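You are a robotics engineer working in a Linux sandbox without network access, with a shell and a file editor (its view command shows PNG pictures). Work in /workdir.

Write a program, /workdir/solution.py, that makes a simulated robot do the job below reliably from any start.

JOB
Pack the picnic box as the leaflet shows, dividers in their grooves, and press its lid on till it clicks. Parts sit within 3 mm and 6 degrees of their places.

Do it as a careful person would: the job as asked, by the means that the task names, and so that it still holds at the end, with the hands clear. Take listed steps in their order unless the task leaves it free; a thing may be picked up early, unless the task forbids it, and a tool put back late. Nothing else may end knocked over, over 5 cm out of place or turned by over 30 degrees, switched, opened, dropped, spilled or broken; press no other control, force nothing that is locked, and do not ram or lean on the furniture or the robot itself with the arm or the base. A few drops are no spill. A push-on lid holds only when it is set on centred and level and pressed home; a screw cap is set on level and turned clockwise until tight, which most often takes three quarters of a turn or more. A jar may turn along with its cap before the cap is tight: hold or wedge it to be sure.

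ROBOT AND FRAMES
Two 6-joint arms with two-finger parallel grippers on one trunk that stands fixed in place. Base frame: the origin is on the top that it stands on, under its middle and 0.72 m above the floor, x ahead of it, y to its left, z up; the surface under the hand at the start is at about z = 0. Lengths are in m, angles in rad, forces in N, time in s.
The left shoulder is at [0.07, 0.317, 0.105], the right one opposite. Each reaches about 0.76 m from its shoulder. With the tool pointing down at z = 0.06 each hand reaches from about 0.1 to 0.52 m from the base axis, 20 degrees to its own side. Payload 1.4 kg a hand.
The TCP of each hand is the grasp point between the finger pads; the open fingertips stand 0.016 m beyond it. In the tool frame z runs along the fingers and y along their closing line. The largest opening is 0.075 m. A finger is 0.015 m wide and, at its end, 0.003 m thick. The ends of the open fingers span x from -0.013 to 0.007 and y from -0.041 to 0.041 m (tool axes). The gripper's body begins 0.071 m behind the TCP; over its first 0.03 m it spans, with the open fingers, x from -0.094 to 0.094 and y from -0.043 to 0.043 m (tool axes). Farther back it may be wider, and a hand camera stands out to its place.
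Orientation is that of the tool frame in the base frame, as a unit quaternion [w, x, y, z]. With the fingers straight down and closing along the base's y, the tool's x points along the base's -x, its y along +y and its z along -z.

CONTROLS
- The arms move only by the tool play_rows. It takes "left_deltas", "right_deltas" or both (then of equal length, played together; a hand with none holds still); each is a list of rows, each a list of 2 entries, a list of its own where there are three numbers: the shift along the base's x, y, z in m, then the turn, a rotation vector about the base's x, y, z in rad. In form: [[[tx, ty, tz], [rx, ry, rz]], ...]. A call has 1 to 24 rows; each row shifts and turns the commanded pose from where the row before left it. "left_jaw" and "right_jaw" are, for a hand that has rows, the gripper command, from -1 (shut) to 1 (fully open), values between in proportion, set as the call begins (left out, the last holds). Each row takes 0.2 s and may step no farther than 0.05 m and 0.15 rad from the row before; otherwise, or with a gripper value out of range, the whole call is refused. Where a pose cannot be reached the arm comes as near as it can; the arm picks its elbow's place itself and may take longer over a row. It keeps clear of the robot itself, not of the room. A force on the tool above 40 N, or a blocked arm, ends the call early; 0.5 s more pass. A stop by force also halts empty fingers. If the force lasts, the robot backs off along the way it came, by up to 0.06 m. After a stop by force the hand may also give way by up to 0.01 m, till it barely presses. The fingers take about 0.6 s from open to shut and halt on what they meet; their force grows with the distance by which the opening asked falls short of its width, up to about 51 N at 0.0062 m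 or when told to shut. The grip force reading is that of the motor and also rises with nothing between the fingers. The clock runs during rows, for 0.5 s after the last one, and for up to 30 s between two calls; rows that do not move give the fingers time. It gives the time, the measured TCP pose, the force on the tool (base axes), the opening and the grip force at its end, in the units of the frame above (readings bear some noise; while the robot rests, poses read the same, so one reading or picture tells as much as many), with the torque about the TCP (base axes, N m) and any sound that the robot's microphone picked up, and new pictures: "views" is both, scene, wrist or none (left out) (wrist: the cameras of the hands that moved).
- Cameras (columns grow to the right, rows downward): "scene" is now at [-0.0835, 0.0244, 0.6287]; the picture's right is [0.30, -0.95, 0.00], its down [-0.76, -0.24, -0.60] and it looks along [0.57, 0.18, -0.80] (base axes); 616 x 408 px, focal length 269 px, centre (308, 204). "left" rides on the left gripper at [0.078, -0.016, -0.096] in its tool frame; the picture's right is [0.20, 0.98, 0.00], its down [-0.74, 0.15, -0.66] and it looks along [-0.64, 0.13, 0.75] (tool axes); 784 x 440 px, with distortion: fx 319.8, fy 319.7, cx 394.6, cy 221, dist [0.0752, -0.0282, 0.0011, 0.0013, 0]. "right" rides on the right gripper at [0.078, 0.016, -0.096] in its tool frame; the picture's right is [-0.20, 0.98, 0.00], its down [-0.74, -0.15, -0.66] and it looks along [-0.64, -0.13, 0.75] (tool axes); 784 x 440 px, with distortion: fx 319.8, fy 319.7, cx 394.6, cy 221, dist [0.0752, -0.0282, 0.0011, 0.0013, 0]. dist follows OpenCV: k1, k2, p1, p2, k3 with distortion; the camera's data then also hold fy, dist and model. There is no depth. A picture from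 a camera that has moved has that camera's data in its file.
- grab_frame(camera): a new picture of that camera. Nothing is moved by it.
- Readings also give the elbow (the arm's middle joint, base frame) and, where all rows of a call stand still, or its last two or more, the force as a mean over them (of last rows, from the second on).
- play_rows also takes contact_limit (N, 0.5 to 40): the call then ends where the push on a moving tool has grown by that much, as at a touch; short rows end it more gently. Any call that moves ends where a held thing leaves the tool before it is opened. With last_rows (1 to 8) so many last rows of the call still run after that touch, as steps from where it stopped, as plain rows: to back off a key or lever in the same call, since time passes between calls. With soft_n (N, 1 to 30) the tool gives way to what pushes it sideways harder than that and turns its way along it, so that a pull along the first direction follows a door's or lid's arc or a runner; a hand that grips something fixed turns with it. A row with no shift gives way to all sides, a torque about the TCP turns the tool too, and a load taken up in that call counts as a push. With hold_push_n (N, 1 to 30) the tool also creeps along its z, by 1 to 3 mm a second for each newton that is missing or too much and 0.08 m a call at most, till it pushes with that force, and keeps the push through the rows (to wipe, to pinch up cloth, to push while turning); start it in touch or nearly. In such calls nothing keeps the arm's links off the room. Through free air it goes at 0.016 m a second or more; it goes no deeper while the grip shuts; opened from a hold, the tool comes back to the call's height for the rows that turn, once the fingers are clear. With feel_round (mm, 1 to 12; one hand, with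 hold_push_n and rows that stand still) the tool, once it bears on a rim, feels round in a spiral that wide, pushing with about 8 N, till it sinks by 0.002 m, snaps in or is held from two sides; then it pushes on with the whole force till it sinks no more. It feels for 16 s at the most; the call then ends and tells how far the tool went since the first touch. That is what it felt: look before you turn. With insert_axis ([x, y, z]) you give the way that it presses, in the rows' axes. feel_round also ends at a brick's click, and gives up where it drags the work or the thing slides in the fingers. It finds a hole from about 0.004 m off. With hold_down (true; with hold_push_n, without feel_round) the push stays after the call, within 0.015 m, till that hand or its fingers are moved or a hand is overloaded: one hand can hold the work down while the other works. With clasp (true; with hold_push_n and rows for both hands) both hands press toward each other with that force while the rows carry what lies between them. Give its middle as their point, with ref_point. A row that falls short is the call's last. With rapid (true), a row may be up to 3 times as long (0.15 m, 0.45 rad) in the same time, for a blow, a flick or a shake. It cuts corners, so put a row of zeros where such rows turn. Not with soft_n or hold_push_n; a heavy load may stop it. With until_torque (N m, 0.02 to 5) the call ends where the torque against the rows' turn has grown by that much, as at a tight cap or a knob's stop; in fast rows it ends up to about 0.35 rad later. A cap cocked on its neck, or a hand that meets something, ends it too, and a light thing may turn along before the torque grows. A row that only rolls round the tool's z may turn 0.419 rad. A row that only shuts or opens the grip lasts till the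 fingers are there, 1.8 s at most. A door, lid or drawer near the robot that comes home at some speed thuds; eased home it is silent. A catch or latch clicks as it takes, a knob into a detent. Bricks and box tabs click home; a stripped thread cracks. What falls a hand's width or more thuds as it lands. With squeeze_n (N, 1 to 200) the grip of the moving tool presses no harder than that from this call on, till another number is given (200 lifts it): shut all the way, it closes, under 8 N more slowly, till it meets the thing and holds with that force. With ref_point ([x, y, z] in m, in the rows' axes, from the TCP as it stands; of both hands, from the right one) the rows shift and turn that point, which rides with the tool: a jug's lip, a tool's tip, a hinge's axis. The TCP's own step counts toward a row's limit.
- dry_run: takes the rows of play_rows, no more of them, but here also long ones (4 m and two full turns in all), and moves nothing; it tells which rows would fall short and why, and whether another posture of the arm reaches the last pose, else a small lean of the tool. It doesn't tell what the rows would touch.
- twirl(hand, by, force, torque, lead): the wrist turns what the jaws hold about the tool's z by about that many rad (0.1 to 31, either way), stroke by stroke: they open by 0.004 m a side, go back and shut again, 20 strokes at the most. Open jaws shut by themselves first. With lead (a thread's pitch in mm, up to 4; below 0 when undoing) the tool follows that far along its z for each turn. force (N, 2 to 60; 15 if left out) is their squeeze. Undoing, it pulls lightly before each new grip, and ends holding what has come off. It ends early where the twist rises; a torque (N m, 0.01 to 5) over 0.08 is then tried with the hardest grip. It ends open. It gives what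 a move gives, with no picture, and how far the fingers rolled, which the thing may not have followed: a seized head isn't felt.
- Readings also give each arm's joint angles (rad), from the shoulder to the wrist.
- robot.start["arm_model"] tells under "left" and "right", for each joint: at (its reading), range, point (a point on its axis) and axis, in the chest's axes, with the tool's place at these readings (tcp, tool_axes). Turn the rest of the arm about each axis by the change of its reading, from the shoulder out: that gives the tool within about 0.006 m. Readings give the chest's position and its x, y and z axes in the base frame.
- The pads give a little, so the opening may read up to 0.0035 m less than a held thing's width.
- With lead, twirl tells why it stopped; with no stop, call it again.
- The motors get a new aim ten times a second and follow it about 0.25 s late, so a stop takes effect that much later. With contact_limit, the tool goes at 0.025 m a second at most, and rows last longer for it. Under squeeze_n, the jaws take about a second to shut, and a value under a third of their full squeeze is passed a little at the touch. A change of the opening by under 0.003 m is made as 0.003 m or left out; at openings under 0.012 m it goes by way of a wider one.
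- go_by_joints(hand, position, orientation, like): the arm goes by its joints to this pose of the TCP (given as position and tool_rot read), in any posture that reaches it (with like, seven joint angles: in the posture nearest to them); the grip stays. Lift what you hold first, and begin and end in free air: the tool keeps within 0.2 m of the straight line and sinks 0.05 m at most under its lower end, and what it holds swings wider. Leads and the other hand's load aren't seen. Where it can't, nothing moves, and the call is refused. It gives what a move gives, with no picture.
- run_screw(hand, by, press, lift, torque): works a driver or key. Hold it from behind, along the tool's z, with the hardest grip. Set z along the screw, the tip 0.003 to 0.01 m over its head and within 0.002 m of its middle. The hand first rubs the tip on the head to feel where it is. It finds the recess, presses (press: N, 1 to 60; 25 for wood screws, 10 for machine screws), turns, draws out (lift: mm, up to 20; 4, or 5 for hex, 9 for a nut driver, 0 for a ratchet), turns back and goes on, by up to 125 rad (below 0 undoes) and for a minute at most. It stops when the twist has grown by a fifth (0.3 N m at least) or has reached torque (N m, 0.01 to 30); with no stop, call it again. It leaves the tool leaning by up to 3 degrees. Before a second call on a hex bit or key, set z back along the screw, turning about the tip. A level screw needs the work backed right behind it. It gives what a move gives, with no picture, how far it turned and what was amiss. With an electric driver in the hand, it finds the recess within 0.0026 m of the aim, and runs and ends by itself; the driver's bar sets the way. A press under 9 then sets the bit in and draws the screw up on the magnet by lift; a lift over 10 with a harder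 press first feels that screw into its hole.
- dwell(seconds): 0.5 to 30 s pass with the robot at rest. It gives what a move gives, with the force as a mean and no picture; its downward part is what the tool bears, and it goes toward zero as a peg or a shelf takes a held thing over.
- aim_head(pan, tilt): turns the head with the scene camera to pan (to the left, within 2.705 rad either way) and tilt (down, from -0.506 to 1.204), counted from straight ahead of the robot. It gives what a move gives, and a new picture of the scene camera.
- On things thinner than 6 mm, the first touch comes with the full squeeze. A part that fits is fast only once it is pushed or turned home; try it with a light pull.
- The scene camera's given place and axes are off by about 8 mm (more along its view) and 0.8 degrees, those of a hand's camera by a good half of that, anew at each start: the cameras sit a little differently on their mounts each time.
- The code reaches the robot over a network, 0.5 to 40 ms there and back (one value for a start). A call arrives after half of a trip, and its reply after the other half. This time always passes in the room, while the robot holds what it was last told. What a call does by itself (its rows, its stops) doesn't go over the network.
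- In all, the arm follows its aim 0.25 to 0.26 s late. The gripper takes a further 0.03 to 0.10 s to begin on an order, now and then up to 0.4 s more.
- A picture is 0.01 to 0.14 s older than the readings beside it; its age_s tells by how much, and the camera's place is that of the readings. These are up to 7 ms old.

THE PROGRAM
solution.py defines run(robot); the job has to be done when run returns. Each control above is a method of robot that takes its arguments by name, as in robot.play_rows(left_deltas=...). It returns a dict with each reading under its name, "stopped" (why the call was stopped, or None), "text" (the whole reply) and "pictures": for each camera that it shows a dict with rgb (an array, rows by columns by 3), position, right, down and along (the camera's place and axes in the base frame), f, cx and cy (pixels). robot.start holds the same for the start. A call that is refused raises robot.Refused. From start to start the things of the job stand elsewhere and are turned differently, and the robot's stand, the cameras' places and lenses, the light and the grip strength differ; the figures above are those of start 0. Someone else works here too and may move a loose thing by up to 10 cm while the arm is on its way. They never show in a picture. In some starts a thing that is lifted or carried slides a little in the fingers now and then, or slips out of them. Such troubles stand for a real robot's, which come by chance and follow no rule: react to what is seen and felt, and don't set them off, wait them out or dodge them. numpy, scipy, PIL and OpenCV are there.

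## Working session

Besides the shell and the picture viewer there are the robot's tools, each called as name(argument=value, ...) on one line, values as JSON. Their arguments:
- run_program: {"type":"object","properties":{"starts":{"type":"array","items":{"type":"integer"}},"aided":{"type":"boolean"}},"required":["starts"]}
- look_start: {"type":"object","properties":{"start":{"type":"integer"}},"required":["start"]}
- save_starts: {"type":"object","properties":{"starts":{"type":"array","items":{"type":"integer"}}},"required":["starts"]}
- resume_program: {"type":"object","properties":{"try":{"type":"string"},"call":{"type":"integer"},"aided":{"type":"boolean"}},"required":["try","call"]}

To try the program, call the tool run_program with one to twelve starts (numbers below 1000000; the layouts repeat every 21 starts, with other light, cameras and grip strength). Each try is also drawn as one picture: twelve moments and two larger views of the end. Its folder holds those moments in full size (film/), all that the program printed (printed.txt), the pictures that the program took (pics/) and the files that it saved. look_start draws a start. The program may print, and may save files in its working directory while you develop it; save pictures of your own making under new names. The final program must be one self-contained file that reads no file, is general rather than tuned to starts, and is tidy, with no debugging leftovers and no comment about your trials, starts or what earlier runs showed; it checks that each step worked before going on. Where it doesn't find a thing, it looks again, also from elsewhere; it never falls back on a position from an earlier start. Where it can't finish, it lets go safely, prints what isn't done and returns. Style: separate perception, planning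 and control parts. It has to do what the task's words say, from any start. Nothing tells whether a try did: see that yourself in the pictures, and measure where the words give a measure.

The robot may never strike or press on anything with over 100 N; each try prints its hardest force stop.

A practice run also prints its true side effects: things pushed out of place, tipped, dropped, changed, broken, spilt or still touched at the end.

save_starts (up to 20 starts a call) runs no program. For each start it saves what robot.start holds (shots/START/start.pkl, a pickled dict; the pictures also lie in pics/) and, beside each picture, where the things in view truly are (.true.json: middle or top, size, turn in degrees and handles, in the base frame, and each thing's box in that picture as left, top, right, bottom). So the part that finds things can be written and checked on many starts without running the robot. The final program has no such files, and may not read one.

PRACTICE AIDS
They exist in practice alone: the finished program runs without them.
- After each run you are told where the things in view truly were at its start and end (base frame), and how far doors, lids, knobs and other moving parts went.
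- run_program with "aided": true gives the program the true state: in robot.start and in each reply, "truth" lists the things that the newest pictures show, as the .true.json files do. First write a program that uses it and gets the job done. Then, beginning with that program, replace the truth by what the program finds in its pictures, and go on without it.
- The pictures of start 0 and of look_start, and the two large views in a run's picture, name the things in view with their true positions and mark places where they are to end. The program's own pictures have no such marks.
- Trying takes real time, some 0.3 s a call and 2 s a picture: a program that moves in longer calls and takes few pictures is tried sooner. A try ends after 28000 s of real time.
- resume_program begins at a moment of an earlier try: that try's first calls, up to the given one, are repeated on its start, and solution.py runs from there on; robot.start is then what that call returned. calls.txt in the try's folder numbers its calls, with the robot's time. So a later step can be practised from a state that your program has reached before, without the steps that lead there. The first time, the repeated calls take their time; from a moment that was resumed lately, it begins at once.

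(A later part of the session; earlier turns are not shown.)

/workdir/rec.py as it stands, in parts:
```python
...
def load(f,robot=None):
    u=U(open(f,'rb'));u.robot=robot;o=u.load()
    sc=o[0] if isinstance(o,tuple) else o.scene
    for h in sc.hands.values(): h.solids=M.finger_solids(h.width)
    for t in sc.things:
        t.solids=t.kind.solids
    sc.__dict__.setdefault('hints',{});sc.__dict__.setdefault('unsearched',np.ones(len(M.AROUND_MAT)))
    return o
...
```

```bash
cd /workdir; cat > e.py <<'E'
import pickle,sys,numpy as np
from collections import OrderedDict,Counter
rows=[]
for s in (5,10,11,14,18,7):
    out=pickle.load(open(f'runs/027_start{s}/exp.pkl','rb'))
    for i,x in enumerate(out):
        if x[8] in('P1','P2'):
            rows.append((s,x[0][:4],x[2],x[8],x[5][0],x[6][0],x[6][1],x[6][3]-x[5][3],x[7][0],x[7][1],x[7][3]-x[6][3],x[7][2]))
print(Counter(round(r[7],1) for r in rows if r[3]=='P1'))
print(Counter(round(r[10],1) for r in rows))
for r in rows:
    if r[6]>4.4: print('%d %s k%d %s from %.1f -> %.1f/%.1f in %.1f  then %.1f/%.1f in %.1f %s'%r)
print()
for r in rows[:40]: print('%d %s k%d %s from %.1f -> %.1f/%.1f in %.1f  then %.1f/%.1f in %.1f %s'%r)
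E
python3 e.py
```

```text
Counter({1.5: 127, 1.6: 64, 1.7: 52, 1.3: 33, 1.8: 20, 1.9: 18, 1.4: 13, 2.1: 13, 2.0: 12, 2.2: 4, 2.3: 2, 2.5: 1, 2.4: 1})
Counter({0.9: 398, 1.0: 115, 1.4: 17, 1.5: 9, 1.7: 1})
5 roll k0 P1 from 44.9 -> 33.3/11.9 in 1.3  then 32.8/0.6 in 1.5 False
5 roll k0 P1 from 45.2 -> 32.8/8.2 in 1.4  then 31.9/2.1 in 0.9 False
5 roll k1 P2 from 44.7 -> 29.9/6.1 in 2.1  then 29.6/1.6 in 1.5 False
5 roll k2 P1 from 45.5 -> 26.4/5.3 in 2.3  then 26.4/4.3 in 1.0 False
5 roll k6 P1 from 45.8 -> 29.6/8.9 in 1.5  then 23.2/17.0 in 1.7 False
5 gree k16 P1 from 42.0 -> 26.4/6.5 in 1.5  then 25.5/2.5 in 0.9 False
5 gree k18 P1 from 41.8 -> 26.1/5.6 in 1.5  then 25.5/2.9 in 0.9 False
5 gree k20 P1 from 42.3 -> 26.4/4.8 in 1.5  then 25.8/2.3 in 1.0 False
5 omel k18 P1 from 54.2 -> 39.7/7.0 in 1.5  then 40.3/1.2 in 1.4 False
10 roll k1 P2 from 45.1 -> 32.9/8.8 in 1.3  then 31.5/2.9 in 1.0 False
10 roll k2 P1 from 45.5 -> 32.4/4.6 in 1.4  then 32.0/2.4 in 0.9 False
10 roll k2 P1 from 44.6 -> 31.7/4.9 in 1.3  then 31.3/2.7 in 0.9 False
10 roll k17 P2 from 47.6 -> 32.9/12.0 in 1.5  then 27.6/24.2 in 1.5 False
10 roll k1 P2 from 45.3 -> 32.9/10.2 in 1.5  then 31.7/2.8 in 1.0 False
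10 roll k2 P1 from 44.6 -> 30.1/5.0 in 1.9  then 29.9/5.1 in 0.9 False
10 roll k4 P1 from 45.5 -> 32.4/4.5 in 1.3  then 32.0/2.3 in 1.0 False
10 roll k10 P1 from 46.7 -> 33.4/7.7 in 1.3  then 32.7/1.2 in 1.5 False
10 roll k16 P1 from 47.6 -> 30.6/6.5 in 2.5  then 30.1/3.4 in 0.9 False
10 gree k1 P2 from 39.1 -> 26.2/4.9 in 1.3  then 25.8/2.5 in 1.0 False
10 gree k2 P1 from 38.6 -> 25.1/9.9 in 1.9  then 24.6/2.6 in 0.9 False
10 gree k6 P1 from 39.6 -> 23.2/6.2 in 2.1  then 23.0/5.2 in 1.0 False
11 roll k0 P1 from 44.3 -> 33.5/11.4 in 1.3  then 33.2/1.4 in 1.5 False
11 roll k1 P2 from 45.1 -> 33.8/10.2 in 1.3  then 33.8/0.0 in 1.4 False
11 gree k0 P1 from 39.2 -> 26.5/6.6 in 1.3  then 25.7/2.2 in 0.9 False
14 roll k2 P1 from 44.7 -> 30.9/5.6 in 1.9  then 30.3/4.0 in 0.9 False
14 roll k18 P1 from 47.4 -> 33.0/9.1 in 1.5  then 32.4/0.4 in 1.4 False
14 gree k0 P1 from 39.0 -> 27.6/9.2 in 1.3  then 27.6/0.4 in 1.4 False
14 gree k2 P1 from 38.7 -> 26.4/7.6 in 1.3  then 25.5/2.8 in 0.9 False
14 gree k16 P1 from 41.7 -> 27.3/11.3 in 1.5  then 27.0/1.3 in 1.4 False
14 gree k17 P2 from 41.7 -> 26.4/10.6 in 1.6  then 27.0/0.1 in 1.4 False
14 gree k18 P1 from 42.0 -> 25.8/10.2 in 1.7  then 25.2/6.1 in 1.4 False
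14 omel k1 P2 from 51.3 -> 35.4/4.6 in 1.9  then 35.4/4.2 in 0.9 False
18 roll k4 P1 from 45.1 -> 32.9/5.2 in 1.3  then 31.5/1.9 in 1.0 False
18 roll k13 P2 from 46.9 -> 32.5/8.3 in 1.6  then 31.1/2.6 in 0.9 False
18 roll k14 P1 from 47.3 -> 30.4/5.2 in 2.1  then 30.1/3.7 in 0.9 False
18 roll k16 P1 from 47.6 -> 32.2/6.9 in 1.5  then 31.1/2.9 in 0.9 False
18 roll k18 P1 from 47.9 -> 32.5/6.4 in 1.5  then 31.5/1.9 in 0.9 False
18 roll k0 P1 from 44.4 -> 32.9/6.7 in 1.3  then 31.8/2.2 in 0.9 False
18 roll k2 P1 from 45.1 -> 32.5/6.2 in 1.5  then 31.8/2.1 in 0.9 False
18 roll k4 P1 from 45.1 -> 33.3/11.2 in 1.3  then 29.0/26.6 in 1.4 False
18 roll k17 P2 from 47.3 -> 30.4/4.6 in 1.4  then 29.7/1.0 in 0.9 False
18 roll k0 P1 from 45.1 -> 29.7/13.7 in 2.0  then 28.3/6.4 in 0.9 False
18 roll k17 P2 from 47.3 -> 33.3/9.6 in 1.5  then 32.2/8.6 in 1.5 False
18 gree k0 P1 from 38.8 -> 24.1/12.9 in 2.0  then 22.7/6.8 in 0.9 False
18 gree k16 P1 from 42.0 -> 25.9/4.8 in 1.5  then 25.5/2.6 in 0.9 False
18 gree k20 P1 from 41.6 -> 26.2/7.5 in 1.5  then 25.5/3.2 in 0.9 False

5 roll k0 P1 from 44.9 -> 33.3/11.9 in 1.3  then 32.8/0.6 in 1.5 False
5 roll k1 P2 from 44.7 -> 32.2/1.1 in 1.3  then 32.2/1.8 in 0.9 False
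5 roll k2 P1 from 45.2 -> 32.2/0.8 in 1.6  then 32.2/1.5 in 0.9 False
5 roll k4 P1 from 45.2 -> 32.2/1.0 in 1.5  then 32.2/0.8 in 0.9 False
5 roll k5 P2 from 45.2 -> 33.3/1.0 in 1.3  then 33.3/0.7 in 1.0 False
5 roll k6 P1 from 45.5 -> 33.6/0.5 in 1.5  then 33.6/0.4 in 0.9 False
5 roll k8 P1 from 46.4 -> 33.6/0.2 in 1.5  then 33.6/0.6 in 1.0 False
5 roll k9 P2 from 46.4 -> 31.9/1.6 in 1.5  then 31.9/2.4 in 0.9 False
5 roll k10 P1 from 47.0 -> 31.3/1.3 in 1.8  then 31.3/1.6 in 0.9 False
5 roll k12 P1 from 46.7 -> 31.3/1.8 in 1.7  then 31.3/1.3 in 0.9 False
5 roll k13 P2 from 47.3 -> 31.6/1.0 in 1.6  then 31.6/1.7 in 0.9 False
5 roll k14 P1 from 47.6 -> 31.6/0.7 in 1.7  then 31.6/0.9 in 0.9 False
5 roll k16 P1 from 47.6 -> 31.9/0.7 in 1.8  then 31.9/1.2 in 0.9 False
5 roll k17 P2 from 47.8 -> 33.1/1.0 in 1.5  then 33.1/0.4 in 0.9 False
5 roll k18 P1 from 48.1 -> 32.2/1.0 in 1.7  then 32.2/0.4 in 0.9 False
5 roll k20 P1 from 48.1 -> 32.2/0.3 in 1.7  then 32.2/0.6 in 0.9 False
5 roll k21 P2 from 48.1 -> 32.2/0.5 in 1.5  then 32.2/1.2 in 0.9 False
5 roll k22 P1 from 48.4 -> 32.5/0.6 in 1.7  then 32.5/0.7 in 1.0 False
5 roll k0 P1 from 45.2 -> 32.8/8.2 in 1.4  then 31.9/2.1 in 0.9 False
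5 roll k1 P2 from 44.7 -> 29.9/6.1 in 2.1  then 29.6/1.6 in 1.5 False
5 roll k2 P1 from 45.5 -> 26.4/5.3 in 2.3  then 26.4/4.3 in 1.0 False
5 roll k4 P1 from 45.2 -> 30.4/1.2 in 1.8  then 30.4/0.5 in 0.9 False
5 roll k5 P2 from 45.2 -> 29.9/2.4 in 1.3  then 29.6/2.2 in 0.9 False
5 roll k6 P1 from 45.8 -> 29.6/8.9 in 1.5  then 23.2/17.0 in 1.7 False
5 roll k8 P1 from 46.4 -> 27.8/1.3 in 1.9  then 27.5/1.4 in 0.9 False
5 roll k9 P2 from 46.7 -> 31.6/0.1 in 1.3  then 31.6/0.1 in 0.9 False
5 roll k10 P1 from 46.7 -> 27.8/1.8 in 2.0  then 28.1/1.5 in 0.9 False
5 roll k12 P1 from 47.0 -> 28.1/1.2 in 1.9  then 28.1/1.1 in 0.9 False
5 roll k13 P2 from 47.0 -> 31.0/0.1 in 1.6  then 31.0/0.1 in 0.9 False
5 roll k14 P1 from 47.0 -> 28.4/2.3 in 1.9  then 28.4/1.4 in 0.9 False
5 roll k16 P1 from 47.0 -> 28.4/1.3 in 1.9  then 28.4/0.9 in 1.0 False
5 roll k17 P2 from 47.3 -> 31.3/0.1 in 1.5  then 31.3/0.0 in 0.9 False
5 roll k18 P1 from 48.4 -> 27.8/2.1 in 1.9  then 27.8/1.9 in 0.9 False
5 roll k20 P1 from 48.4 -> 27.0/2.7 in 2.1  then 26.7/1.7 in 0.9 False
5 roll k21 P2 from 48.7 -> 29.9/0.0 in 1.7  then 29.9/0.1 in 0.9 False
5 roll k22 P1 from 48.7 -> 27.3/2.6 in 2.1  then 27.3/2.9 in 1.0 False
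5 roll k0 P1 from 44.7 -> 34.8/1.1 in 1.3  then 34.8/0.4 in 0.9 False
5 roll k1 P2 from 44.7 -> 31.0/2.5 in 2.0  then 31.0/2.7 in 0.9 False
5 roll k2 P1 from 45.2 -> 35.1/0.9 in 1.3  then 35.1/0.4 in 0.9 False
5 roll k4 P1 from 45.5 -> 33.1/2.1 in 1.7  then 33.1/1.5 in 0.9 False
```

```bash
cd /workdir; cat > e.py <<'E'
import pickle,sys,numpy as np,glob
for r in ('023','024','026'):
  n=0
  for f in sorted(glob.glob(f'runs/{r}_start*/exp.pkl')):
    out=pickle.load(open(f,'rb'))
    for x in out:
        a,b,c=x[-3:]
        tag='%s k%d i%d'%(r,x[0],x[1]) if r=='023' else '%s %s k%d'%(r,x[0][:4],x[2])
        n+=1
        if b[1]>7.5 or c[1]>7 or b[0]-c[0]>2.5: print(f[14:-8],tag,'from %.1f -> %.1f/%.1f%s in %.1f then %.1f/%.1f%s in %.1f'%(a[0],b[0],b[1],'*'*b[2],b[3]-a[3],c[0],c[1],'*'*c[2],c[3]-b[3]))
  print(r,n)
E
python3 e.py
```

```text
10 023 k1 i0 from 44.9 -> 32.4/8.7 in 1.3 then 31.5/2.5 in 1.2
10 023 k4 i3 from 46.2 -> 31.1/9.6 in 1.5 then 29.9/3.2 in 1.2
10 023 k5 i0 from 46.9 -> 34.0/0.4 in 1.6 then 30.6/3.0 in 1.1
10 023 k5 i5 from 47.6 -> 34.7/1.3 in 1.5 then 29.7/3.8* in 1.4
10 023 k5 i7 from 47.1 -> 31.7/1.6 in 1.5 then 27.1/6.5 in 1.7
11 023 k0 i3 from 43.5 -> 31.3/7.7 in 1.3 then 30.5/3.0 in 1.1
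11 023 k2 i3 from 44.8 -> 32.9/1.1 in 1.5 then 28.9/5.3 in 1.1
11 023 k3 i0 from 46.2 -> 34.3/1.0 in 1.4 then 30.0/3.5 in 1.6
11 023 k3 i2 from 46.2 -> 33.5/1.3 in 1.5 then 29.2/5.2 in 1.1
11 023 k3 i3 from 46.2 -> 30.8/7.6 in 1.5 then 30.0/3.8 in 1.1
11 023 k4 i3 from 46.4 -> 31.9/11.2 in 1.5 then 30.2/3.3 in 1.2
11 023 k4 i6 from 46.4 -> 31.6/10.2 in 1.6 then 30.2/3.7* in 0.5
11 023 k5 i2 from 47.0 -> 32.1/9.1 in 1.6 then 30.8/2.5 in 1.1
11 023 k5 i3 from 47.8 -> 32.9/0.7 in 1.6 then 28.6/5.7 in 1.1
11 023 k6 i2 from 47.5 -> 32.7/0.8 in 1.7 then 28.6/4.2 in 1.2
11 023 k6 i4 from 37.0 -> 30.8/9.2 in 1.0 then 29.7/3.6 in 1.1
11 023 k6 i7 from 47.5 -> 30.5/11.8 in 1.7 then 28.6/4.6 in 1.1
12 023 k0 i2 from 43.4 -> 33.3/10.6 in 1.2 then 31.0/3.0 in 1.1
12 023 k0 i3 from 43.9 -> 32.6/9.0 in 1.2 then 31.5/2.6 in 1.1
12 023 k2 i3 from 45.4 -> 31.0/8.1 in 1.5 then 30.2/3.6 in 1.1
12 023 k4 i2 from 47.0 -> 27.7/9.4 in 2.4 then 24.3/5.4 in 1.6
12 023 k4 i3 from 46.4 -> 26.3/9.3 in 2.0 then 25.4/4.4 in 1.1
12 023 k4 i4 from 36.4 -> 29.3/0.8 in 1.1 then 24.7/4.5 in 1.2
12 023 k4 i7 from 46.6 -> 25.6/8.8 in 2.0 then 24.8/4.5 in 1.1
12 023 k5 i2 from 47.3 -> 28.3/11.1 in 1.7 then 25.6/3.6 in 1.1
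12 023 k5 i3 from 47.5 -> 26.3/8.2 in 1.9 then 25.4/3.5 in 1.2
12 023 k5 i4 from 36.4 -> 25.0/21.2 in 1.7 then 19.4/19.7 in 1.6
12 023 k6 i2 from 47.5 -> 23.9/1.2 in 2.3 then 20.2/4.8 in 1.7
12 023 k6 i4 from 36.7 -> 20.2/7.9 in 2.1 then 20.0/5.3 in 1.1
12 023 k6 i7 from 47.9 -> 23.2/1.0 in 2.5 then 19.1/4.8 in 1.7
14 023 k0 i2 from 43.5 -> 33.6/0.9 in 1.3 then 30.3/3.2 in 1.1
14 023 k1 i3 from 45.0 -> 32.1/0.9 in 1.5 then 28.2/5.0 in 1.1
14 023 k3 i1 from 36.9 -> 33.0/0.0 in 1.0 then 28.8/3.9 in 1.1
14 023 k3 i3 from 45.9 -> 30.9/9.9 in 1.6 then 29.7/2.9 in 1.1
14 023 k3 i4 from 36.6 -> 31.2/11.8 in 0.9 then 29.4/3.5 in 1.1
14 023 k4 i1 from 36.6 -> 33.9/0.8 in 0.9 then 29.7/3.5 in 1.7
14 023 k4 i7 from 46.5 -> 31.2/10.7 in 1.5 then 28.8/4.3 in 1.1
14 023 k5 i2 from 47.1 -> 32.4/0.9 in 1.7 then 28.8/4.9 in 1.1
14 023 k6 i0 from 48.0 -> 33.0/0.6 in 1.7 then 30.0/7.0 in 1.7
14 023 k6 i1 from 36.6 -> 33.9/0.2 in 0.9 then 30.3/2.4 in 1.6
14 023 k6 i2 from 48.3 -> 32.7/10.4 in 1.6 then 30.0/3.4 in 1.1
14 023 k6 i3 from 48.0 -> 32.1/0.8 in 1.7 then 28.5/5.5 in 1.1
14 023 k6 i7 from 48.0 -> 30.9/8.2 in 1.6 then 29.7/3.4 in 1.1
16 023 k0 i3 from 43.6 -> 32.3/8.6 in 1.2 then 31.2/2.5 in 1.1
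16 023 k1 i2 from 44.0 -> 35.1/1.0 in 1.3 then 31.4/2.3 in 1.6
16 023 k2 i4 from 36.7 -> 32.9/1.1 in 0.9 then 29.6/4.9 in 1.2
16 023 k3 i3 from 46.2 -> 28.8/8.9 in 2.0 then 23.3/12.5 in 1.7
17 023 k0 i2 from 43.5 -> 33.7/8.4 in 1.2 then 31.3/2.9 in 1.1
17 023 k0 i3 from 44.2 -> 32.0/8.6 in 1.2 then 30.9/2.9 in 1.2
17 023 k1 i3 from 44.2 -> 32.3/10.3 in 1.3 then 30.9/3.0 in 1.1
17 023 k3 i3 from 45.9 -> 33.3/1.3 in 1.5 then 29.2/5.0 in 1.1
17 023 k5 i0 from 47.6 -> 32.0/14.7 in 2.0 then 29.9/3.6 in 1.1
17 023 k5 i6 from 46.9 -> 34.3/1.6 in 1.5 then 30.3/3.3* in 1.7
17 023 k6 i7 from 48.3 -> 30.3/14.7 in 2.3 then 28.6/6.3 in 1.1
18 023 k1 i0 from 44.4 -> 34.7/0.6 in 1.3 then 31.1/3.2 in 1.2
18 023 k1 i3 from 44.1 -> 32.2/9.4 in 1.3 then 30.8/3.2 in 1.2
18 023 k4 i3 from 46.5 -> 33.3/9.9 in 1.3 then 31.1/2.5 in 1.1
18 023 k5 i0 from 47.6 -> 34.7/0.3 in 1.5 then 30.4/3.6 in 1.1
18 023 k5 i2 from 47.6 -> 32.9/9.4 in 1.5 then 31.1/3.0 in 1.2
18 023 k5 i3 from 47.3 -> 31.8/7.7 in 1.5 then 31.1/3.5 in 1.1
18 023 k5 i5 from 47.3 -> 33.3/9.7 in 1.5 then 31.8/2.5 in 1.2
3 023 k0 i0 from 44.1 -> 32.7/8.0 in 1.3 then 31.5/2.2 in 1.2
3 023 k0 i3 from 43.7 -> 31.9/9.7 in 1.4 then 30.4/3.8 in 1.1
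3 023 k2 i4 from 36.9 -> 28.9/5.8 in 1.5 then 26.2/14.0 in 1.7
3 023 k3 i1 from 36.5 -> 32.7/1.2 in 1.0 then 27.4/5.0 in 1.6
3 023 k4 i7 from 46.4 -> 28.5/10.5 in 1.8 then 27.4/5.0 in 1.1
3 023 k5 i0 from 47.5 -> 31.5/0.7 in 1.7 then 28.1/3.5 in 1.2
3 023 k5 i3 from 47.5 -> 29.3/8.3 in 1.8 then 28.1/3.5 in 1.1
3 023 k5 i7 from 47.5 -> 26.6/8.6 in 2.0 then 25.8/4.9 in 1.1
3 023 k6 i1 from 36.9 -> 28.9/2.5 in 1.8 then 26.2/4.3 in 1.1
3 023 k6 i3 from 47.9 -> 27.4/10.4 in 1.9 then 25.8/3.9 in 1.2
4 023 k0 i0 from 44.0 -> 34.0/0.8 in 1.3 then 27.2/21.1 in 1.6
4 023 k1 i1 from 36.8 -> 32.8/0.4 in 0.9 then 29.2/2.9 in 1.6
4 023 k2 i2 from 45.2 -> 30.8/15.6 in 2.1 then 24.8/7.4 in 2.0
4 023 k2 i3 from 44.8 -> 27.6/8.9 in 1.5 then 26.4/3.4 in 1.1
4 023 k3 i1 from 36.8 -> 30.0/0.2 in 1.1 then 26.4/3.4 in 1.2
4 023 k3 i3 from 46.4 -> 28.8/1.4 in 1.7 then 23.2/13.1 in 1.8
4 023 k4 i3 from 46.4 -> 27.6/1.4 in 2.0 then 24.0/6.1 in 1.6
4 023 k5 i2 from 47.2 -> 28.4/1.0 in 1.9 then 24.4/5.0 in 1.1
4 023 k6 i2 from 48.0 -> 26.8/8.9 in 1.9 then 25.6/3.5 in 1.1
4 023 k6 i3 from 47.6 -> 26.8/9.2 in 1.9 then 25.6/3.6 in 1.2
4 023 k6 i4 from 36.4 -> 28.0/1.6 in 1.1 then 22.4/3.3 in 1.6
4 023 k6 i7 from 48.0 -> 26.4/1.8 in 2.1 then 22.4/4.4 in 1.7
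5 023 k0 i2 from 43.8 -> 33.1/10.7 in 1.3 then 31.3/2.4 in 1.2
5 023 k2 i4 from 36.8 -> 33.1/1.5 in 1.0 then 28.7/5.7 in 1.6
5 023 k4 i7 from 46.7 -> 32.2/2.6 in 1.7 then 26.4/15.2 in 1.7
6 023 k0 i3 from 43.4 -> 31.7/10.3 in 1.3 then 30.4/3.9 in 1.1
6 023 k1 i0 from 44.2 -> 34.3/0.9 in 1.4 then 29.4/8.7 in 1.6
6 023 k4 i0 from 46.3 -> 34.6/1.2 in 1.6 then 30.9/2.6 in 1.6
6 023 k5 i4 from 36.7 -> 33.0/1.4 in 0.9 then 27.0/1.5 in 1.7
6 023 k5 i7 from 47.6 -> 30.4/10.6 in 1.7 then 28.6/4.1 in 1.1
6 023 k6 i3 from 48.4 -> 30.7/9.2 in 1.7 then 29.1/3.9 in 1.1
6 023 k6 i4 from 36.1 -> 29.9/7.6 in 0.9 then 29.1/3.9 in 1.1
6 023 k6 i7 from 47.8 -> 27.0/8.7 in 1.9 then 26.0/4.6 in 1.1
8 023 k0 i3 from 43.5 -> 30.1/8.3 in 1.9 then 29.4/5.2 in 1.1
8 023 k1 i4 from 36.8 -> 33.0/1.6 in 1.0 then 28.5/5.4 in 1.6
8 023 k2 i2 from 45.4 -> 32.6/1.0 in 1.5 then 25.0/19.6 in 1.7
8 023 k4 i1 from 36.8 -> 29.8/0.6 in 1.2 then 23.4/17.9 in 1.6
8 023 k4 i2 from 47.0 -> 25.9/8.8 in 2.0 then 25.0/3.2 in 1.1
8 023 k6 i4 from 36.8 -> 27.2/2.2 in 1.4 then 23.0/8.8 in 1.6
8 023 k6 i7 from 48.0 -> 26.6/2.2 in 2.1 then 22.1/1.8 in 1.7
023 528
10 024 roll k12 from 47.8 -> 32.4/7.9 in 1.5 then 31.3/2.2* in 0.4
10 024 gree k3 from 28.5 -> 17.7/16.6* in 1.3 then 24.6/0.0 in 1.7
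10 024 omel k5 from 41.2 -> 29.4/10.6* in 1.0 then 37.0/2.6 in 1.8
11 024 roll k7 from 35.6 -> 32.9/0.0 in 1.3 then 30.2/1.8 in 1.7
11 024 roll k8 from 35.1 -> 32.4/17.7 in 1.3 then 31.6/0.0* in 0.4
11 024 pink k11 from 41.3 -> 28.6/0.1 in 1.5 then 24.0/4.5 in 1.7
11 024 omel k2 from 40.8 -> 41.0/0.9 in 0.8 then 37.5/2.4* in 2.5
11 024 omel k2 from 40.8 -> 41.0/1.6 in 0.7 then 36.2/3.5* in 2.1
11 024 omel k6 from 42.4 -> 40.0/2.1 in 1.2 then 37.0/1.4 in 1.8
11 024 omel k9 from 52.4 -> 39.4/0.7 in 1.5 then 30.8/10.1* in 0.8
14 024 roll k5 from 35.1 -> 24.6/15.9* in 1.1 then 31.5/0.4 in 1.7
14 024 pink k7 from 27.3 -> 24.0/10.9 in 1.4 then 24.3/2.3 in 1.7
14 024 omel k10 from 53.1 -> 40.2/0.2 in 1.5 then 36.6/2.3* in 1.5
18 024 roll k10 from 47.3 -> 34.3/0.4 in 1.5 then 30.4/3.1* in 1.0
18 024 roll k11 from 47.6 -> 34.7/0.1 in 1.5 then 30.1/3.5* in 0.9
18 024 roll k12 from 47.3 -> 33.3/10.5 in 1.3 then 31.8/1.4* in 0.5
18 024 roll k11 from 47.3 -> 31.8/11.4 in 1.5 then 31.5/0.8* in 0.5
18 024 gree k0 from 28.3 -> 28.3/0.4 in 0.7 then 24.1/4.2* in 1.0
18 024 gree k4 from 26.9 -> 17.8/18.5* in 0.9 then 23.8/0.0 in 1.8
18 024 omel k8 from 40.9 -> 40.9/0.8 in 0.7 then 37.1/2.1* in 2.0
18 024 omel k12 from 54.6 -> 41.6/1.1 in 1.6 then 37.8/1.8* in 0.7
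5 024 roll k5 from 35.1 -> 31.9/2.5 in 1.2 then 25.8/11.5* in 0.6
5 024 gree k12 from 41.8 -> 28.7/0.8 in 1.6 then 24.4/4.4* in 0.9
7 024 roll k0 from 35.9 -> 28.5/29.1* in 1.0 then 33.1/0.0 in 1.7
7 024 omel k9 from 52.3 -> 38.2/8.7 in 1.3 then 38.6/0.3* in 0.3
024 611
10 026 roll k10 from 36.1 -> 30.6/18.8 in 1.6 then 30.8/0.1 in 2.1
10 026 pink k6 from 29.7 -> 21.9/17.4 in 1.6 then 17.0/22.1 in 2.1
11 026 roll k6 from 35.6 -> 29.2/10.5 in 1.6 then 24.0/3.2 in 2.0
11 026 omel k3 from 42.1 -> 34.3/10.8 in 1.8 then 31.1/6.7 in 2.0
11 026 omel k6 from 42.1 -> 38.3/0.8 in 1.0 then 34.3/2.4 in 1.5
14 026 roll k4 from 35.4 -> 29.7/16.1 in 1.5 then 23.7/11.4 in 2.0
14 026 roll k6 from 35.7 -> 29.1/0.8 in 1.1 then 25.5/3.2 in 1.5
14 026 roll k8 from 35.7 -> 29.1/1.2 in 1.1 then 25.5/3.1 in 2.0
14 026 pink k6 from 29.4 -> 21.3/13.5 in 1.6 then 21.9/5.1 in 1.5
14 026 pink k8 from 30.3 -> 26.4/0.6 in 0.9 then 23.1/3.9 in 1.5
14 026 omel k3 from 42.0 -> 34.8/5.3 in 1.2 then 31.8/1.0 in 2.1
18 026 roll k5 from 36.0 -> 28.3/7.2 in 1.2 then 23.1/9.0 in 2.0
18 026 pink k7 from 30.4 -> 24.5/10.4 in 0.9 then 23.1/2.7 in 1.5
18 026 pink k14 from 29.4 -> 21.0/11.8 in 1.4 then 19.6/8.2 in 1.5
18 026 gree k10 from 29.7 -> 22.4/20.1 in 1.6 then 20.6/7.7 in 1.5
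18 026 gree k14 from 29.7 -> 19.2/16.0 in 1.7 then 19.2/3.3 in 1.5
18 026 omel k0 from 41.6 -> 41.6/0.9 in 0.7 then 37.8/1.9 in 1.6
18 026 omel k6 from 41.6 -> 40.9/0.2 in 1.2 then 37.1/2.4 in 1.5
5 026 pink k0 from 29.9 -> 22.9/17.5 in 1.5 then 20.9/5.1 in 2.1
5 026 gree k0 from 29.6 -> 23.5/5.9 in 1.2 then 19.1/5.1 in 2.0
5 026 gree k1 from 30.2 -> 23.2/1.0 in 1.1 then 20.0/4.2 in 2.0
5 026 gree k4 from 30.2 -> 23.5/1.1 in 1.2 then 20.0/4.1 in 1.5
5 026 gree k6 from 30.2 -> 23.5/0.8 in 1.1 then 20.0/3.8 in 1.5
5 026 gree k8 from 30.2 -> 23.2/1.2 in 1.1 then 18.6/5.6 in 2.2
5 026 gree k13 from 30.4 -> 21.2/7.7 in 1.1 then 20.0/3.4 in 1.5
5 026 omel k2 from 41.8 -> 33.6/6.9 in 1.5 then 27.8/11.4 in 2.1
5 026 omel k3 from 42.9 -> 28.4/19.7 in 1.9 then 26.7/5.2 in 2.0
5 026 omel k6 from 41.5 -> 37.7/0.4 in 0.9 then 33.1/3.4 in 1.6
5 026 omel k8 from 42.0 -> 38.0/0.5 in 0.9 then 34.2/3.4 in 1.5
5 026 omel k9 from 42.3 -> 38.3/0.6 in 0.9 then 33.6/3.7 in 1.5
026 736
```

```bash
cd /workdir; cat > e.py <<'E'
import pickle,sys,numpy as np,glob
import matplotlib; matplotlib.use('Agg')
E
python3 e.py 2>&1 | tail -1; cat > e.py <<'E'
import pickle,sys,numpy as np,cv2
img=np.full((800,1500,3),255,np.uint8)
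for j in range(3):
    for v in range(-8,2):
        y=int(60-v*80);cv2.line(img,(j*500+30,y),(j*500+490,y),(220,220,220));cv2.putText(img,str(v),(j*500+5,y),0,.4,(0,0,0))
    for u in range(8,15):
        x=int(j*500+40+(u-8)*70);cv2.line(img,(x,10),(x,790),(220,220,220));cv2.putText(img,str(u),(x,795),0,.4,(0,0,0))
for s in (5,10,11,14,18,7):
    out=pickle.load(open(f'runs/027_start{s}/exp.pkl','rb'))
    bad=set()
    for i,x in enumerate(out):
        a,b,c=x[5:8]
        if x[8]=='P3':continue
        if x[8] in('P1','P2') and x[1] not in bad:
            j=0 if 'roll' in x[0] else 1 if 'cake' in x[0] else 2
            f=(b[1]+c[1])/2 if b[1]<4 else 9
            col=(0,0,255) if f>4 else (0,160,0) if f>1.2 else (255,120,0) if f>.7 else (0,0,0)
            cv2.circle(img,(int(j*500+40+(a[0]-x[3]-8)*70+np.random.randn()*3),int(60-(c[0]-x[3])*80+np.random.randn()*3)),4,col,-1 if x[8]=='P1' else 1)
        if min(b[0],c[0])<x[3]-6.6 or b[1]>8.5: bad.add(x[1])
cv2.imwrite('v/a.png',img)
E
python3 e.py
```

```text
ModuleNotFoundError: No module named 'matplotlib'
```

View /workdir/v/a.png

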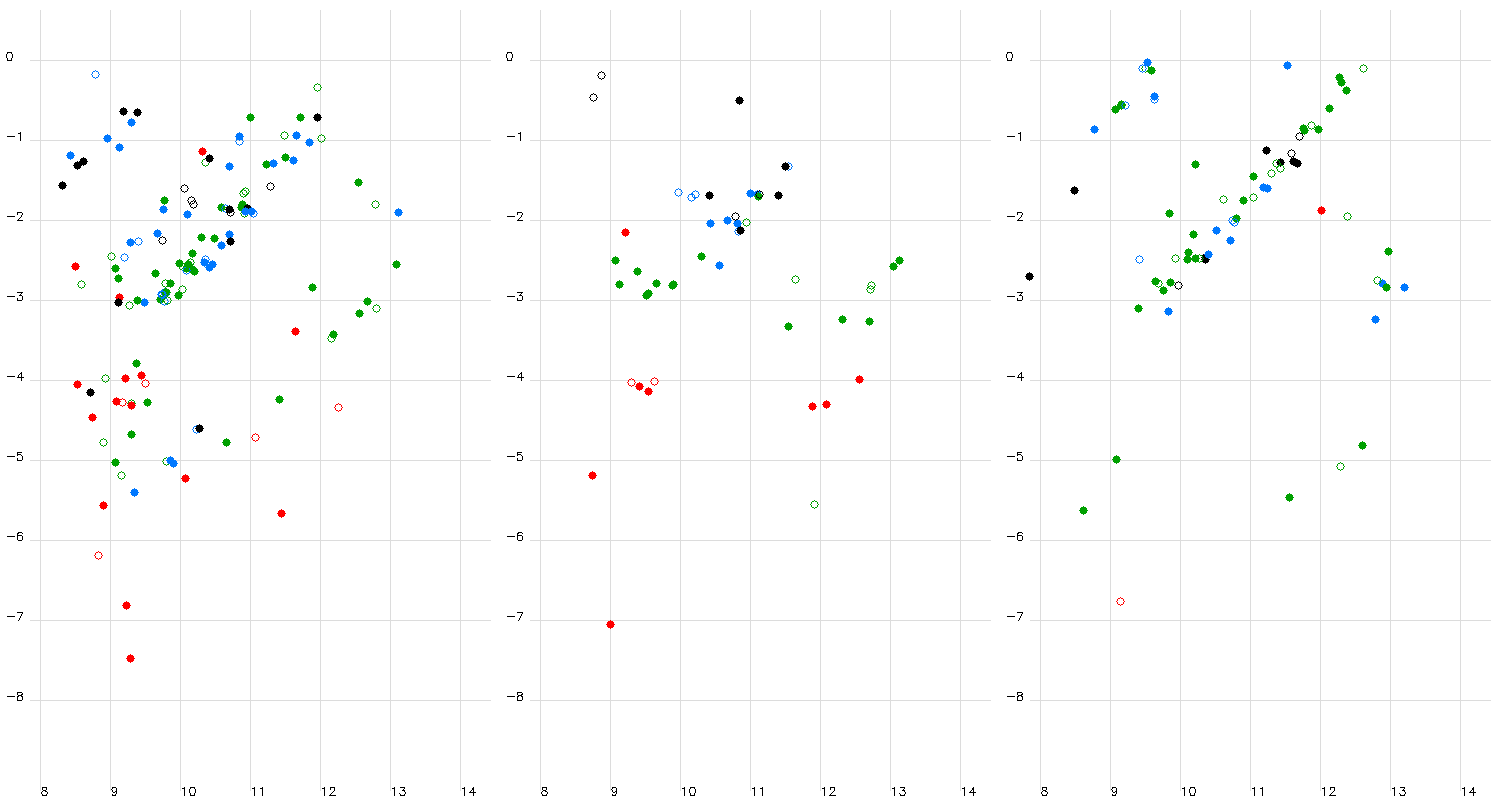

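```bash
cd /workdir; cat src/e_plan.py
```

```text
# ======================================================================================
# Planning
# ======================================================================================

IMPOSSIBLE = 1e3


def _gripper_cloud():
    """Points on a shut gripper, and the side that each moves to as it opens."""
    points = []
    for z in (15.8, 14, 12, 10, 8, 5.5, 3, 0, -4, -8, -13, -19, -26, -35, -47, -55):
        back, front, inner, outer = (np.interp(z, FINGER[:, 0], column) for column in FINGER.T[1:])
        across = np.linspace(back, front, 4 if z > -10 else 5)
        points += [(x, side * outer, z, side) for side in (-1, 1) for x in across]
        points += [(x, side * inner, z, side) for side in (-1, 1) for x in (back, front)]
    points += [(x, y, z, 0) for x in (-94, -45, 10) for y in (-62, -25, 25, 62) for z in (-58, -95)]
    points += [(x, y, z, 0) for x, z in ((35, -125), (68, -96), (86, -89), (102, -108), (-80, -166)) for y in (-27, 0, 27)]
    points = np.array(points, float)
    return points[:, :3] * MM, points[:, 3:] * (0, 1, 0)


GRIPPER, GRIPPER_SIDES = _gripper_cloud()
PADS = (abs(GRIPPER[:, 1]) < 1 * MM) & (GRIPPER[:, 2] > -15 * MM)


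def gripper_points(width):
    return GRIPPER + GRIPPER_SIDES * np.reshape(width, np.shape(width) + (1, 1)) / 2


def load_points(hand):
    """Points on a gripper and on what it holds, in the tool's frame."""
    held = [carry(hand.held.local, hand.held.kind.points)] if hand.held else []
    return np.vstack([gripper_points(hand.width), *held])


def clearance(points, obstacles, enough, floor=True):
    """For each set of points, the distance to the table or the nearest (solid, pose)."""
    flat = points.reshape(-1, 3)
    room = np.minimum(flat[:, 2], enough) if floor else np.full(len(flat), enough)
    low, high = flat.min(0), flat.max(0)
    for solid, pose in obstacles:
        centre = pose[:3, :3] @ solid.centre + pose[:3, 3]
        extent = abs(pose[:3, :3]) @ (solid.high - solid.low) / 2 + enough
        if (centre + extent > low).all() and (centre - extent < high).all():
            near = np.flatnonzero(flat[:, 2] < centre[2] + extent[2])
            near = near[(abs(flat[near, :2] - centre[:2]) < extent[:2]).all(1)]
            room[near] = np.minimum(room[near], solid.distance(carry(inverse(pose), flat[near])))
    return room.reshape(points.shape[:-1]).min(-1)


@dataclass(eq=False)
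class Grip:
    """A way of holding a part: the tool's pose in the part's frame, up to the part's symmetry."""
    tool: np.ndarray
    width: float
    span: float     # the width as the open fingers pass it
    cost: float
    final: bool     # whether the part may go into the box held like this


def spins(kind):
    return turn(2, np.arange(0, 360, 10 if kind.is_round else 180) * DEG)


def grips(kind):
    """Steep grips for the box, flat ones for a long reach, and ones from the side for a toppled thing."""
    if kind in DIVIDERS:
        ways = itertools.product((0, 10, 20), (0,), kind.bites, (0,), (0,))
    elif kind is LID:
        ways = [*itertools.product((-15, 0, 10, 20, 30, 40), (0,), kind.bites, (0, 90), (0,)),
                *itertools.product((47, 54, 59, 63), (0, -15), kind.bites, (0, -15, 15), (0,)),
                *itertools.product((47, 54, 59, 63), (0,), kind.bites, (90, 78, 102), (0,))]
    else:
        sides = (0,) if kind.is_round else (0, 90)
        ways = [*itertools.product((-44, -36, -15, 0, 10, 20, 30, 40), (0,), kind.bites, sides, (0,)),
                *itertools.product((47, 53, 57, 62, 68), (0, -5, -9)[:3 * kind.is_round or 1], kind.bites[-2:], sides, (0,)),
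                *itertools.product((47, 54), (0,), kind.bites[:1], (0,), (0, -14, 14)),
                *itertools.product((-90, -70, 70, 90), (0,), kind.bites[:len(kind.topples)], (0,), (0,))]
    found = []
    for pitch, offset, bite, side, roll in ways:
        tool = (shift(offset * MM, 0, bite * MM) @ turn(2, side * DEG) @ turn(0, roll * DEG) @ turn(1, -pitch * DEG)
                @ DOWN @ shift(*-BITE))
        skew = abs((side + 45) % 90 - 45)
        width = 2 * kind.solids[0].high[0 if side > 45 else 1]
        cost = 0.15 * kind.bites.index(bite) + 0.3 * (side > 45) + 0.1 * (abs(roll) + skew) + abs(offset) * 0.15 * kind.small
        final = not side and not roll and -20 < pitch <= (40 if kind.small else 20)
        found.append(Grip(tool, width, width + 0.6 * MM * skew, cost, final))
    return found


@dataclass
class Move:
    """One pick and set-down: the hand, its pose in the part's frame, and the part's next resting pose."""
    hand: Hand
    tool: np.ndarray
    width: float
    opening: float
    spot: np.ndarray = None     # None for the part's place in the box


class Planner:
    """Chooses hands, grips, stops on the way and routes."""

    def __init__(self, scene):
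        self.scene = scene
        self.hands = list(scene.hands.values())
        self.barred = []    # (hand, tool pose) that the robot would not reach

    def place(self, thing):
        """Where the leaflet puts a thing, in the base frame."""
        if thing.kind is LID:
            return self.scene.box.pose @ shift(z=20 * MM)
        kind, u, v, angle = PLAN[self.scene.parts.index(thing)]
        level = FLOOR + CUP_FLOOR * (kind in CAKES)
        return self.scene.box.pose @ shift(u * MM, v * MM, level) @ turn(2, angle * DEG)

    def delivery(self, thing):
        """Where a thing is let go: just above its place, and for a cake halfway towards the middle of its cup."""
        pose = shift(z=0.5 * MM) @ self.place(thing)
        if thing.kind in CAKES:
            cup = self.scene.parts[self.scene.parts.index(thing) - len(CAKES)]
            pose[:2, 3] += (cup.middle - self.place(cup)[:3, 3])[:2] / 2
        return pose

    def stands(self, thing):
        """Two slanting poses in which a divider can be stood on the box's floor, clear of the grooves."""
        middle = self.scene.box.pose @ shift(0 if thing.kind is LONG_DIVIDER else -40 * MM, -24.5 * MM, FLOOR)
        along = heading(self.place(thing)) - heading(middle)
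        return [middle @ turn(2, along + slant * DEG) for slant in (-22, 22)]

    def misfit(self, thing):
        """How far a thing is from its place, as a share of what is allowed."""
        if thing.lost or thing.parent is not self.scene.box:
            return np.inf
        kind, off = thing.kind, inverse(self.place(thing)) @ thing.pose
        cosine = off[2, 2] if kind.is_round else (abs(np.diag(off)[:3]).sum() - 1) / 2
        shares = [norm(carry(off, kind.middle[None])[0] - kind.middle) / (3 * MM), np.arccos(min(cosine, 1)) / (6 * DEG)]
        if not kind.small:
            shares.append(abs(carry(off, kind.points)[:, 2] - kind.points[:, 2]).max() / (3.5 * MM))
        return max(shares)

    def error(self, thing):  #DEV
        off = inverse(self.place(thing)) @ thing.pose  #DEV
        off = off @ turn(2, -heading(off) if thing.kind.is_round else np.pi * (off[0, 0] < 0))  #DEV
        return np.r_[(carry(off, thing.kind.middle[None])[0] - thing.kind.middle) / MM, rotvec(off[:3, :3]) / DEG]  #DEV
  #DEV
    def next_part(self):
        """The first part in the leaflet's order that is not yet packed; of like parts, the nearest goes first."""
        parts = self.scene.parts
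        first = next((thing for thing in parts if not thing.packed), None)
        if first is None or first.parent:
            return first
        nearest = min((thing for thing in parts if thing.kind is first.kind and not thing.parent),
                      key=lambda t: np.inf if t.lost else min(norm(t.middle - hand.linkage.base) for hand in self.hands))
        i, j = parts.index(first), parts.index(nearest)
        parts[i], parts[j] = nearest, first
        return nearest

    def cruise(self):
        """A height above everything on the table but the leaflet."""
        lid = self.scene.lid
        return (90 if lid.parent is self.scene.box else 68) * MM

    def obstacles(self, *but):
        poses = [(t, t.pose) for t in self.scene.things if t.known and t not in but and not isinstance(t.parent, Hand)]
        fixed = [(solid, np.eye(4)) for solid in TRUNK]
        fixed += [(solid, shift(*hand.linkage.base)) for solid in FOOT for hand in self.hands]
        return [(solid, pose) for thing, pose in poses for solid in thing.solids] + fixed

    def _slack(self, hand, poses):
        """How far a hand's joints keep from their limits at true poses; none where the robot has declined to go."""
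        slack = hand.linkage.slack(hand.reading_for(poses, rounds=1))
        for barred in (pose for owner, pose in self.barred if owner is hand):
            alike = (poses * barred)[..., :3, :3].sum((-1, -2)) > 1 + 2 * np.cos(12 * DEG)
            slack[alike & (norm(poses[..., :3, 3] - barred[:3, 3]) < 0.02)] = 0
        return slack

    def _rate(self, thing, pose, tools, widths, gap, tolerance=-0.2 * MM):
        """Cost per hand of each tool pose (part's frame) on a thing at a pose, and the room it leaves."""
        poses = pose @ tools
        slack = np.array([np.minimum(self._slack(hand, poses), self._slack(hand, raised(hand, poses, 0.045)) + 0.03)
                          for hand in self.hands])
        room = np.full(slack.shape[1:], -1.0)
        usable = slack.max(0) > 0.04
        if usable.any():
            own = [(solid, pose) for solid in thing.solids[1:] if thing.kind is LID]
            widths = np.broadcast_to(widths, usable.shape)[usable]
            shut = gripper_points(np.maximum(widths - 5 * MM, 0.75 * widths))[:, PADS]
            points = carry(poses[usable], np.hstack([gripper_points(widths + 2 * gap), shut]))
            room[usable] = clearance(points, self.obstacles(thing) + own, 10 * MM)
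        elbow = np.array([hand.linkage.joints(poses)[..., 2] for hand in self.hands])
        cost = (np.exp(-(slack.clip(0) - 0.04) / 0.12) + 1.5 * np.exp(-(elbow.clip(0.5) - 0.5) / 0.25)
                + 2 * np.exp(-room.clip(-2 * MM) / (1.5 * MM)) + 3 * (1 + poses[..., 2, 2]))
        return np.where((slack > 0.04) & (room > -tolerance), cost, IMPOSSIBLE), room

    def choose(self, thing, prefer=None):
        """The best next move for a thing, straight into the box or by way of a free spot; None if there is none."""
        kind, options = thing.kind, grips(thing.kind)
        tools = spins(kind) @ np.array([grip.tool for grip in options])[:, None]
        spans = np.array([[grip.span] for grip in options])
        own = np.array([grip.cost for grip in options])
        final = np.array([grip.final for grip in options])

        def rate(pose):
            return self._rate(thing, pose, tools, spans, 3.5 * MM)[0].min(-1)

        put = np.full((2, len(options)), IMPOSSIBLE)
        put[:, final] = self._rate(thing, self.delivery(thing), tools[final], spans[final], 1.5 * MM)[0].min(-1)
        gap = (1.5 if thing.parent and kind.small else 3.5) * MM
        pick, room = self._rate(thing, thing.pose, tools, spans, gap)
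        if prefer:
            kept = inverse(thing.pose) @ prefer[1]
            pick += 0.5 * (3 - (tools[..., :3, :3] * kept[:3, :3]).sum((-1, -2))).clip(max=0.6)
            pick[1 - self.hands.index(prefer[0])] += 1
        take = pick.min(-1) + own
        plans = [(take + put, None)]
        if kind not in DIVIDERS and 2.8 < plans[0][0].min() and take.min() < IMPOSSIBLE:
            for standing, leaning, lying in self._stops(thing):
                upright = rate(standing)
                onward = (upright + own + put).min() + 1
                plans.append((take + upright + onward, standing))
                if min(total.min() for total, _ in plans) >= IMPOSSIBLE:
                    plans += [(take + rate(pose) + onward + 1, pose) for pose in leaning]
                    for pose in lying:
                        there = rate(pose)
                        plans.append((take + there + (there + own + upright).min() + onward + 3, pose))
        total, spot = min(plans, key=lambda plan: plan[0].min())
        if total.min() >= IMPOSSIBLE:
            return None
        hand, index = np.unravel_index(total.argmin(), total.shape)
        grip, spin = options[index], pick[hand, index].argmin()
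        gap += np.clip(room[index, spin] / 2, 0, 4.5 * MM)
        move = Move(self.hands[hand], tools[index, spin], grip.width, min(grip.span + 2 * gap, OPEN), spot)
        move.cost = total.min(), room[index, spin]  #DEV
        return move

    def _stops(self, thing):
        """Poses at free spots: each an upright one, ones that keep the thing's lean, and ones that leave it lying."""
        kind, lean = thing.kind, np.arccos(min(abs(thing.pose[2, 2]), 1))
        for spot in self._free_spots(thing):
            turned = [resting(kind, turn(2, yaw) @ thing.pose, spot[:3, 3]) for yaw in np.arange(12) * 30 * DEG]
            for k in range(1 if kind.is_round else 6):
                leaning = turned if k == 0 and 3 * DEG < lean < 35 * DEG else []
                yield spot @ turn(2, k * 30 * DEG), leaning, turned if k == 0 and lean >= 35 * DEG else []

    def refuge(self, hand, width):
        """A free spot at which the held thing can be set down as it is held; None if there is none."""
        stops = list(self._stops(hand.held))
        poses = [stop[0] for stop in stops] + [pose for stop in stops for pose in stop[1] + stop[2]]
        return next((pose for pose in poses if self.set_down(hand, pose, width)), None)

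    def vacant(self, thing, pose):
        return clearance(carry(pose, thing.kind.points), self.obstacles(thing, self.scene.mat), 5 * MM, floor=False) > 2 * MM

    def _free_spots(self, thing):
        """Bare, level places to set a thing down: one handy for each arm, and one that both reach."""
        grid = np.stack(np.meshgrid(np.arange(-0.4, 0.4, 0.015), np.arange(-0.27, 0.13, 0.015), [0.0]), -1)
        points = carry(self.scene.mat.pose, grid.reshape(-1, 3))
        inside = self.scene.on_mat(points)
        size = thing.kind.radius if thing.kind.small else norm(thing.kind.half)
        room = clearance(points[:, None] + (0, 0, 0.017), self.obstacles(thing, self.scene.mat), 0.2, floor=False) - size
        level = (abs(inside) > size + 5 * MM) if thing.kind.small else inside > 0.07
        reach = np.array([norm(points - hand.linkage.base) for hand in self.hands])
        crowding = 2 * np.exp(-room / 0.025) + IMPOSSIBLE * ~(level & (room > 8 * MM)) + 0.3 * (inside < 0)
        awkward = ((reach - 0.33) / 0.13) ** 2
        points[:, 2] = MAT.height * (inside > 0)
        costs = [crowding + extra for extra in (*awkward, awkward.mean(0))]
        picks = dict.fromkeys(cost.argmin() for cost in costs if cost.min() < 4)
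        return [shift(*points[i]) @ turn(2, heading(self.scene.mat.pose)) for i in picks]

    def set_down(self, hand, pose, width):
        """The spin of the held thing at a pose that suits the hand best, its room and its cost; None if none does."""
        thing, options = hand.held, spins(hand.held.kind)
        costs, room = self._rate(thing, pose, options @ inverse(thing.local), width, 1.5 * MM, tolerance=1.5 * MM)
        cost = costs[self.hands.index(hand)]
        return (options[cost.argmin()], room[cost.argmin()], cost.min()) if cost.min() < IMPOSSIBLE else None

    def viewpoint(self, point, across, distance):
        """A hand, and its pose for a look at a point from a distance; the view crosses a direction, if one is given."""
        tilts, swings, further = (grid.ravel() for grid in np.meshgrid(
            np.arange(0, 67, 11) * DEG, np.arange(-100, 101, 20) * DEG, (0, 0.04, 0.1, 0.2)))
        views = []
        for hand in self.hands:
            x, y, _ = point - hand.linkage.base
            poses = shift(*point) @ turn(2, np.arctan2(y, x)) @ turn(1, -tilts) @ turn(2, swings) @ DOWN
            poses[:, :3, 3] += (0.2 * poses[:, :3, 0] - poses[:, :3, 2]) * (distance + 16 * MM + further)[:, None]
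            poses[:, 2, 3] += (self.cruise() - carry(poses, load_points(hand))[..., 2].min(1)).clip(0)
            room = clearance(carry(poses, gripper_points(OPEN)), self.obstacles(), 12 * MM)
            slack = self._slack(hand, poses)
            costs = (np.hypot(x, y) + 0.17 * tilts + 0.05 * abs(swings) + 5 * further + 50 * (12 * MM - room)
                     + (poses[:, :3, 0] @ across) ** 2 + 0.2 * np.exp(-slack.clip(0) / 0.15)
                     + IMPOSSIBLE * ((slack < 0.06) | (room < 2 * MM)))
            views.append((costs.min(), hand, poses[costs.argmin()]))
        return min(views, key=lambda view: view[0])[1:]

    def beats(self, thing):
        """Points to search from close by: where a thing's paint was seen from afar, then where least has been seen."""
        scene, points = self.scene, []
        for hint in scene.hints.pop(thing.kind, [])[::-1]:
            taken = points + [t.middle for t in scene.parts if t.sure]
            if all(norm((hint - point)[:2]) > 0.025 for point in taken):
                points.append(hint)
        near = norm(AROUND_MAT[:, None] - AROUND_MAT) < 0.08
        for k in range(18 * scene.mat.known):
            if k % 2 and points:
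                yield points.pop(0)
                continue
            cells = carry(scene.mat.pose, AROUND_MAT)
            reach = np.min([norm(cells - hand.linkage.base) for hand in self.hands], 0)
            odds = scene.unsearched * (reach > 0.08) * (reach < 0.78) * (norm(cells) > 0.08)
            best = (odds * (near @ odds)).argmax()
            scene.unsearched[near[best]] *= 0.4
            yield cells[best]

    def parking(self, hand, point=np.zeros(3)):
        """A pose out of the way, close to the arm's foot; swung well aside if the other arm has to reach near there."""
        outward = np.sign(hand.linkage.base[1]) * (65 if norm(point - hand.linkage.base) < 0.22 else 15) * DEG
        return shift(*hand.linkage.base) @ turn(2, outward) @ shift(0.28 if hand.held is self.scene.lid else 0.2, 0, 0.15) @ DOWN

    def crowds(self, idle, busy, point):
        """Whether an idle hand stands near the line on which the other arm reaches for a point."""
        line = np.linspace(busy.linkage.base, point, 12)
        here = idle.pose[:3, 3]
        return norm((line - here)[:, :2]).min() < 0.3 and norm(here - self.parking(idle, point)[:3, 3]) > 0.04

    def route(self, hand, start, goal):
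        """Readings along a free way between two readings, clear of the table's things and the leaflet."""
        linkage, obstacles = hand.linkage, self.obstacles()
        cloud = load_points(hand)
        first, last = linkage.joints(start), linkage.joints(goal)
        share = np.linspace(0, 1, 41)
        straight = linkage.tool(first + (last - first) * share[:, None])
        true = hand.pose @ inverse(hand.reading)
        lowest = carry(true @ straight, cloud)[..., 2].min(1)
        bulge = np.sin(share * np.pi).clip(0) ** 0.7
        sag = (np.minimum(np.interp(share, (0, 1), lowest[[0, -1]]), self.cruise()) - lowest).clip(0)
        detours = np.array(list(itertools.product(*[(0, -0.05, 0.05, -0.12, 0.12)] * 2, (0, 0.02, 0.05))))
        best = None
        for detour in detours[norm(detours).argsort(kind="stable")]:
            way = straight.copy()
            way[:, :3, 3] += np.outer(sag, (0, 0, 1)) + np.outer(bulge, detour)
            room = clearance(carry(true @ way, cloud), obstacles, 15 * MM)
            merit = room.min() - min(room[0], room[-1]) - (linkage.slack(way[1:-1]).min() < 0.005)
            if best is None or merit > best[0]:
                best = merit, way
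            if merit > -1 * MM:
                break
        return best[1]


def raised(hand, poses, height):
    """Tool poses lifted by a height, and drawn in as far as a stretched arm needs for that."""
    lifted = shift(z=height) @ poses
    lifted[..., :3, 3] += hand.linkage.overreach(lifted @ inverse(poses) @ hand.reading_for(poses, rounds=1))
    return lifted
```

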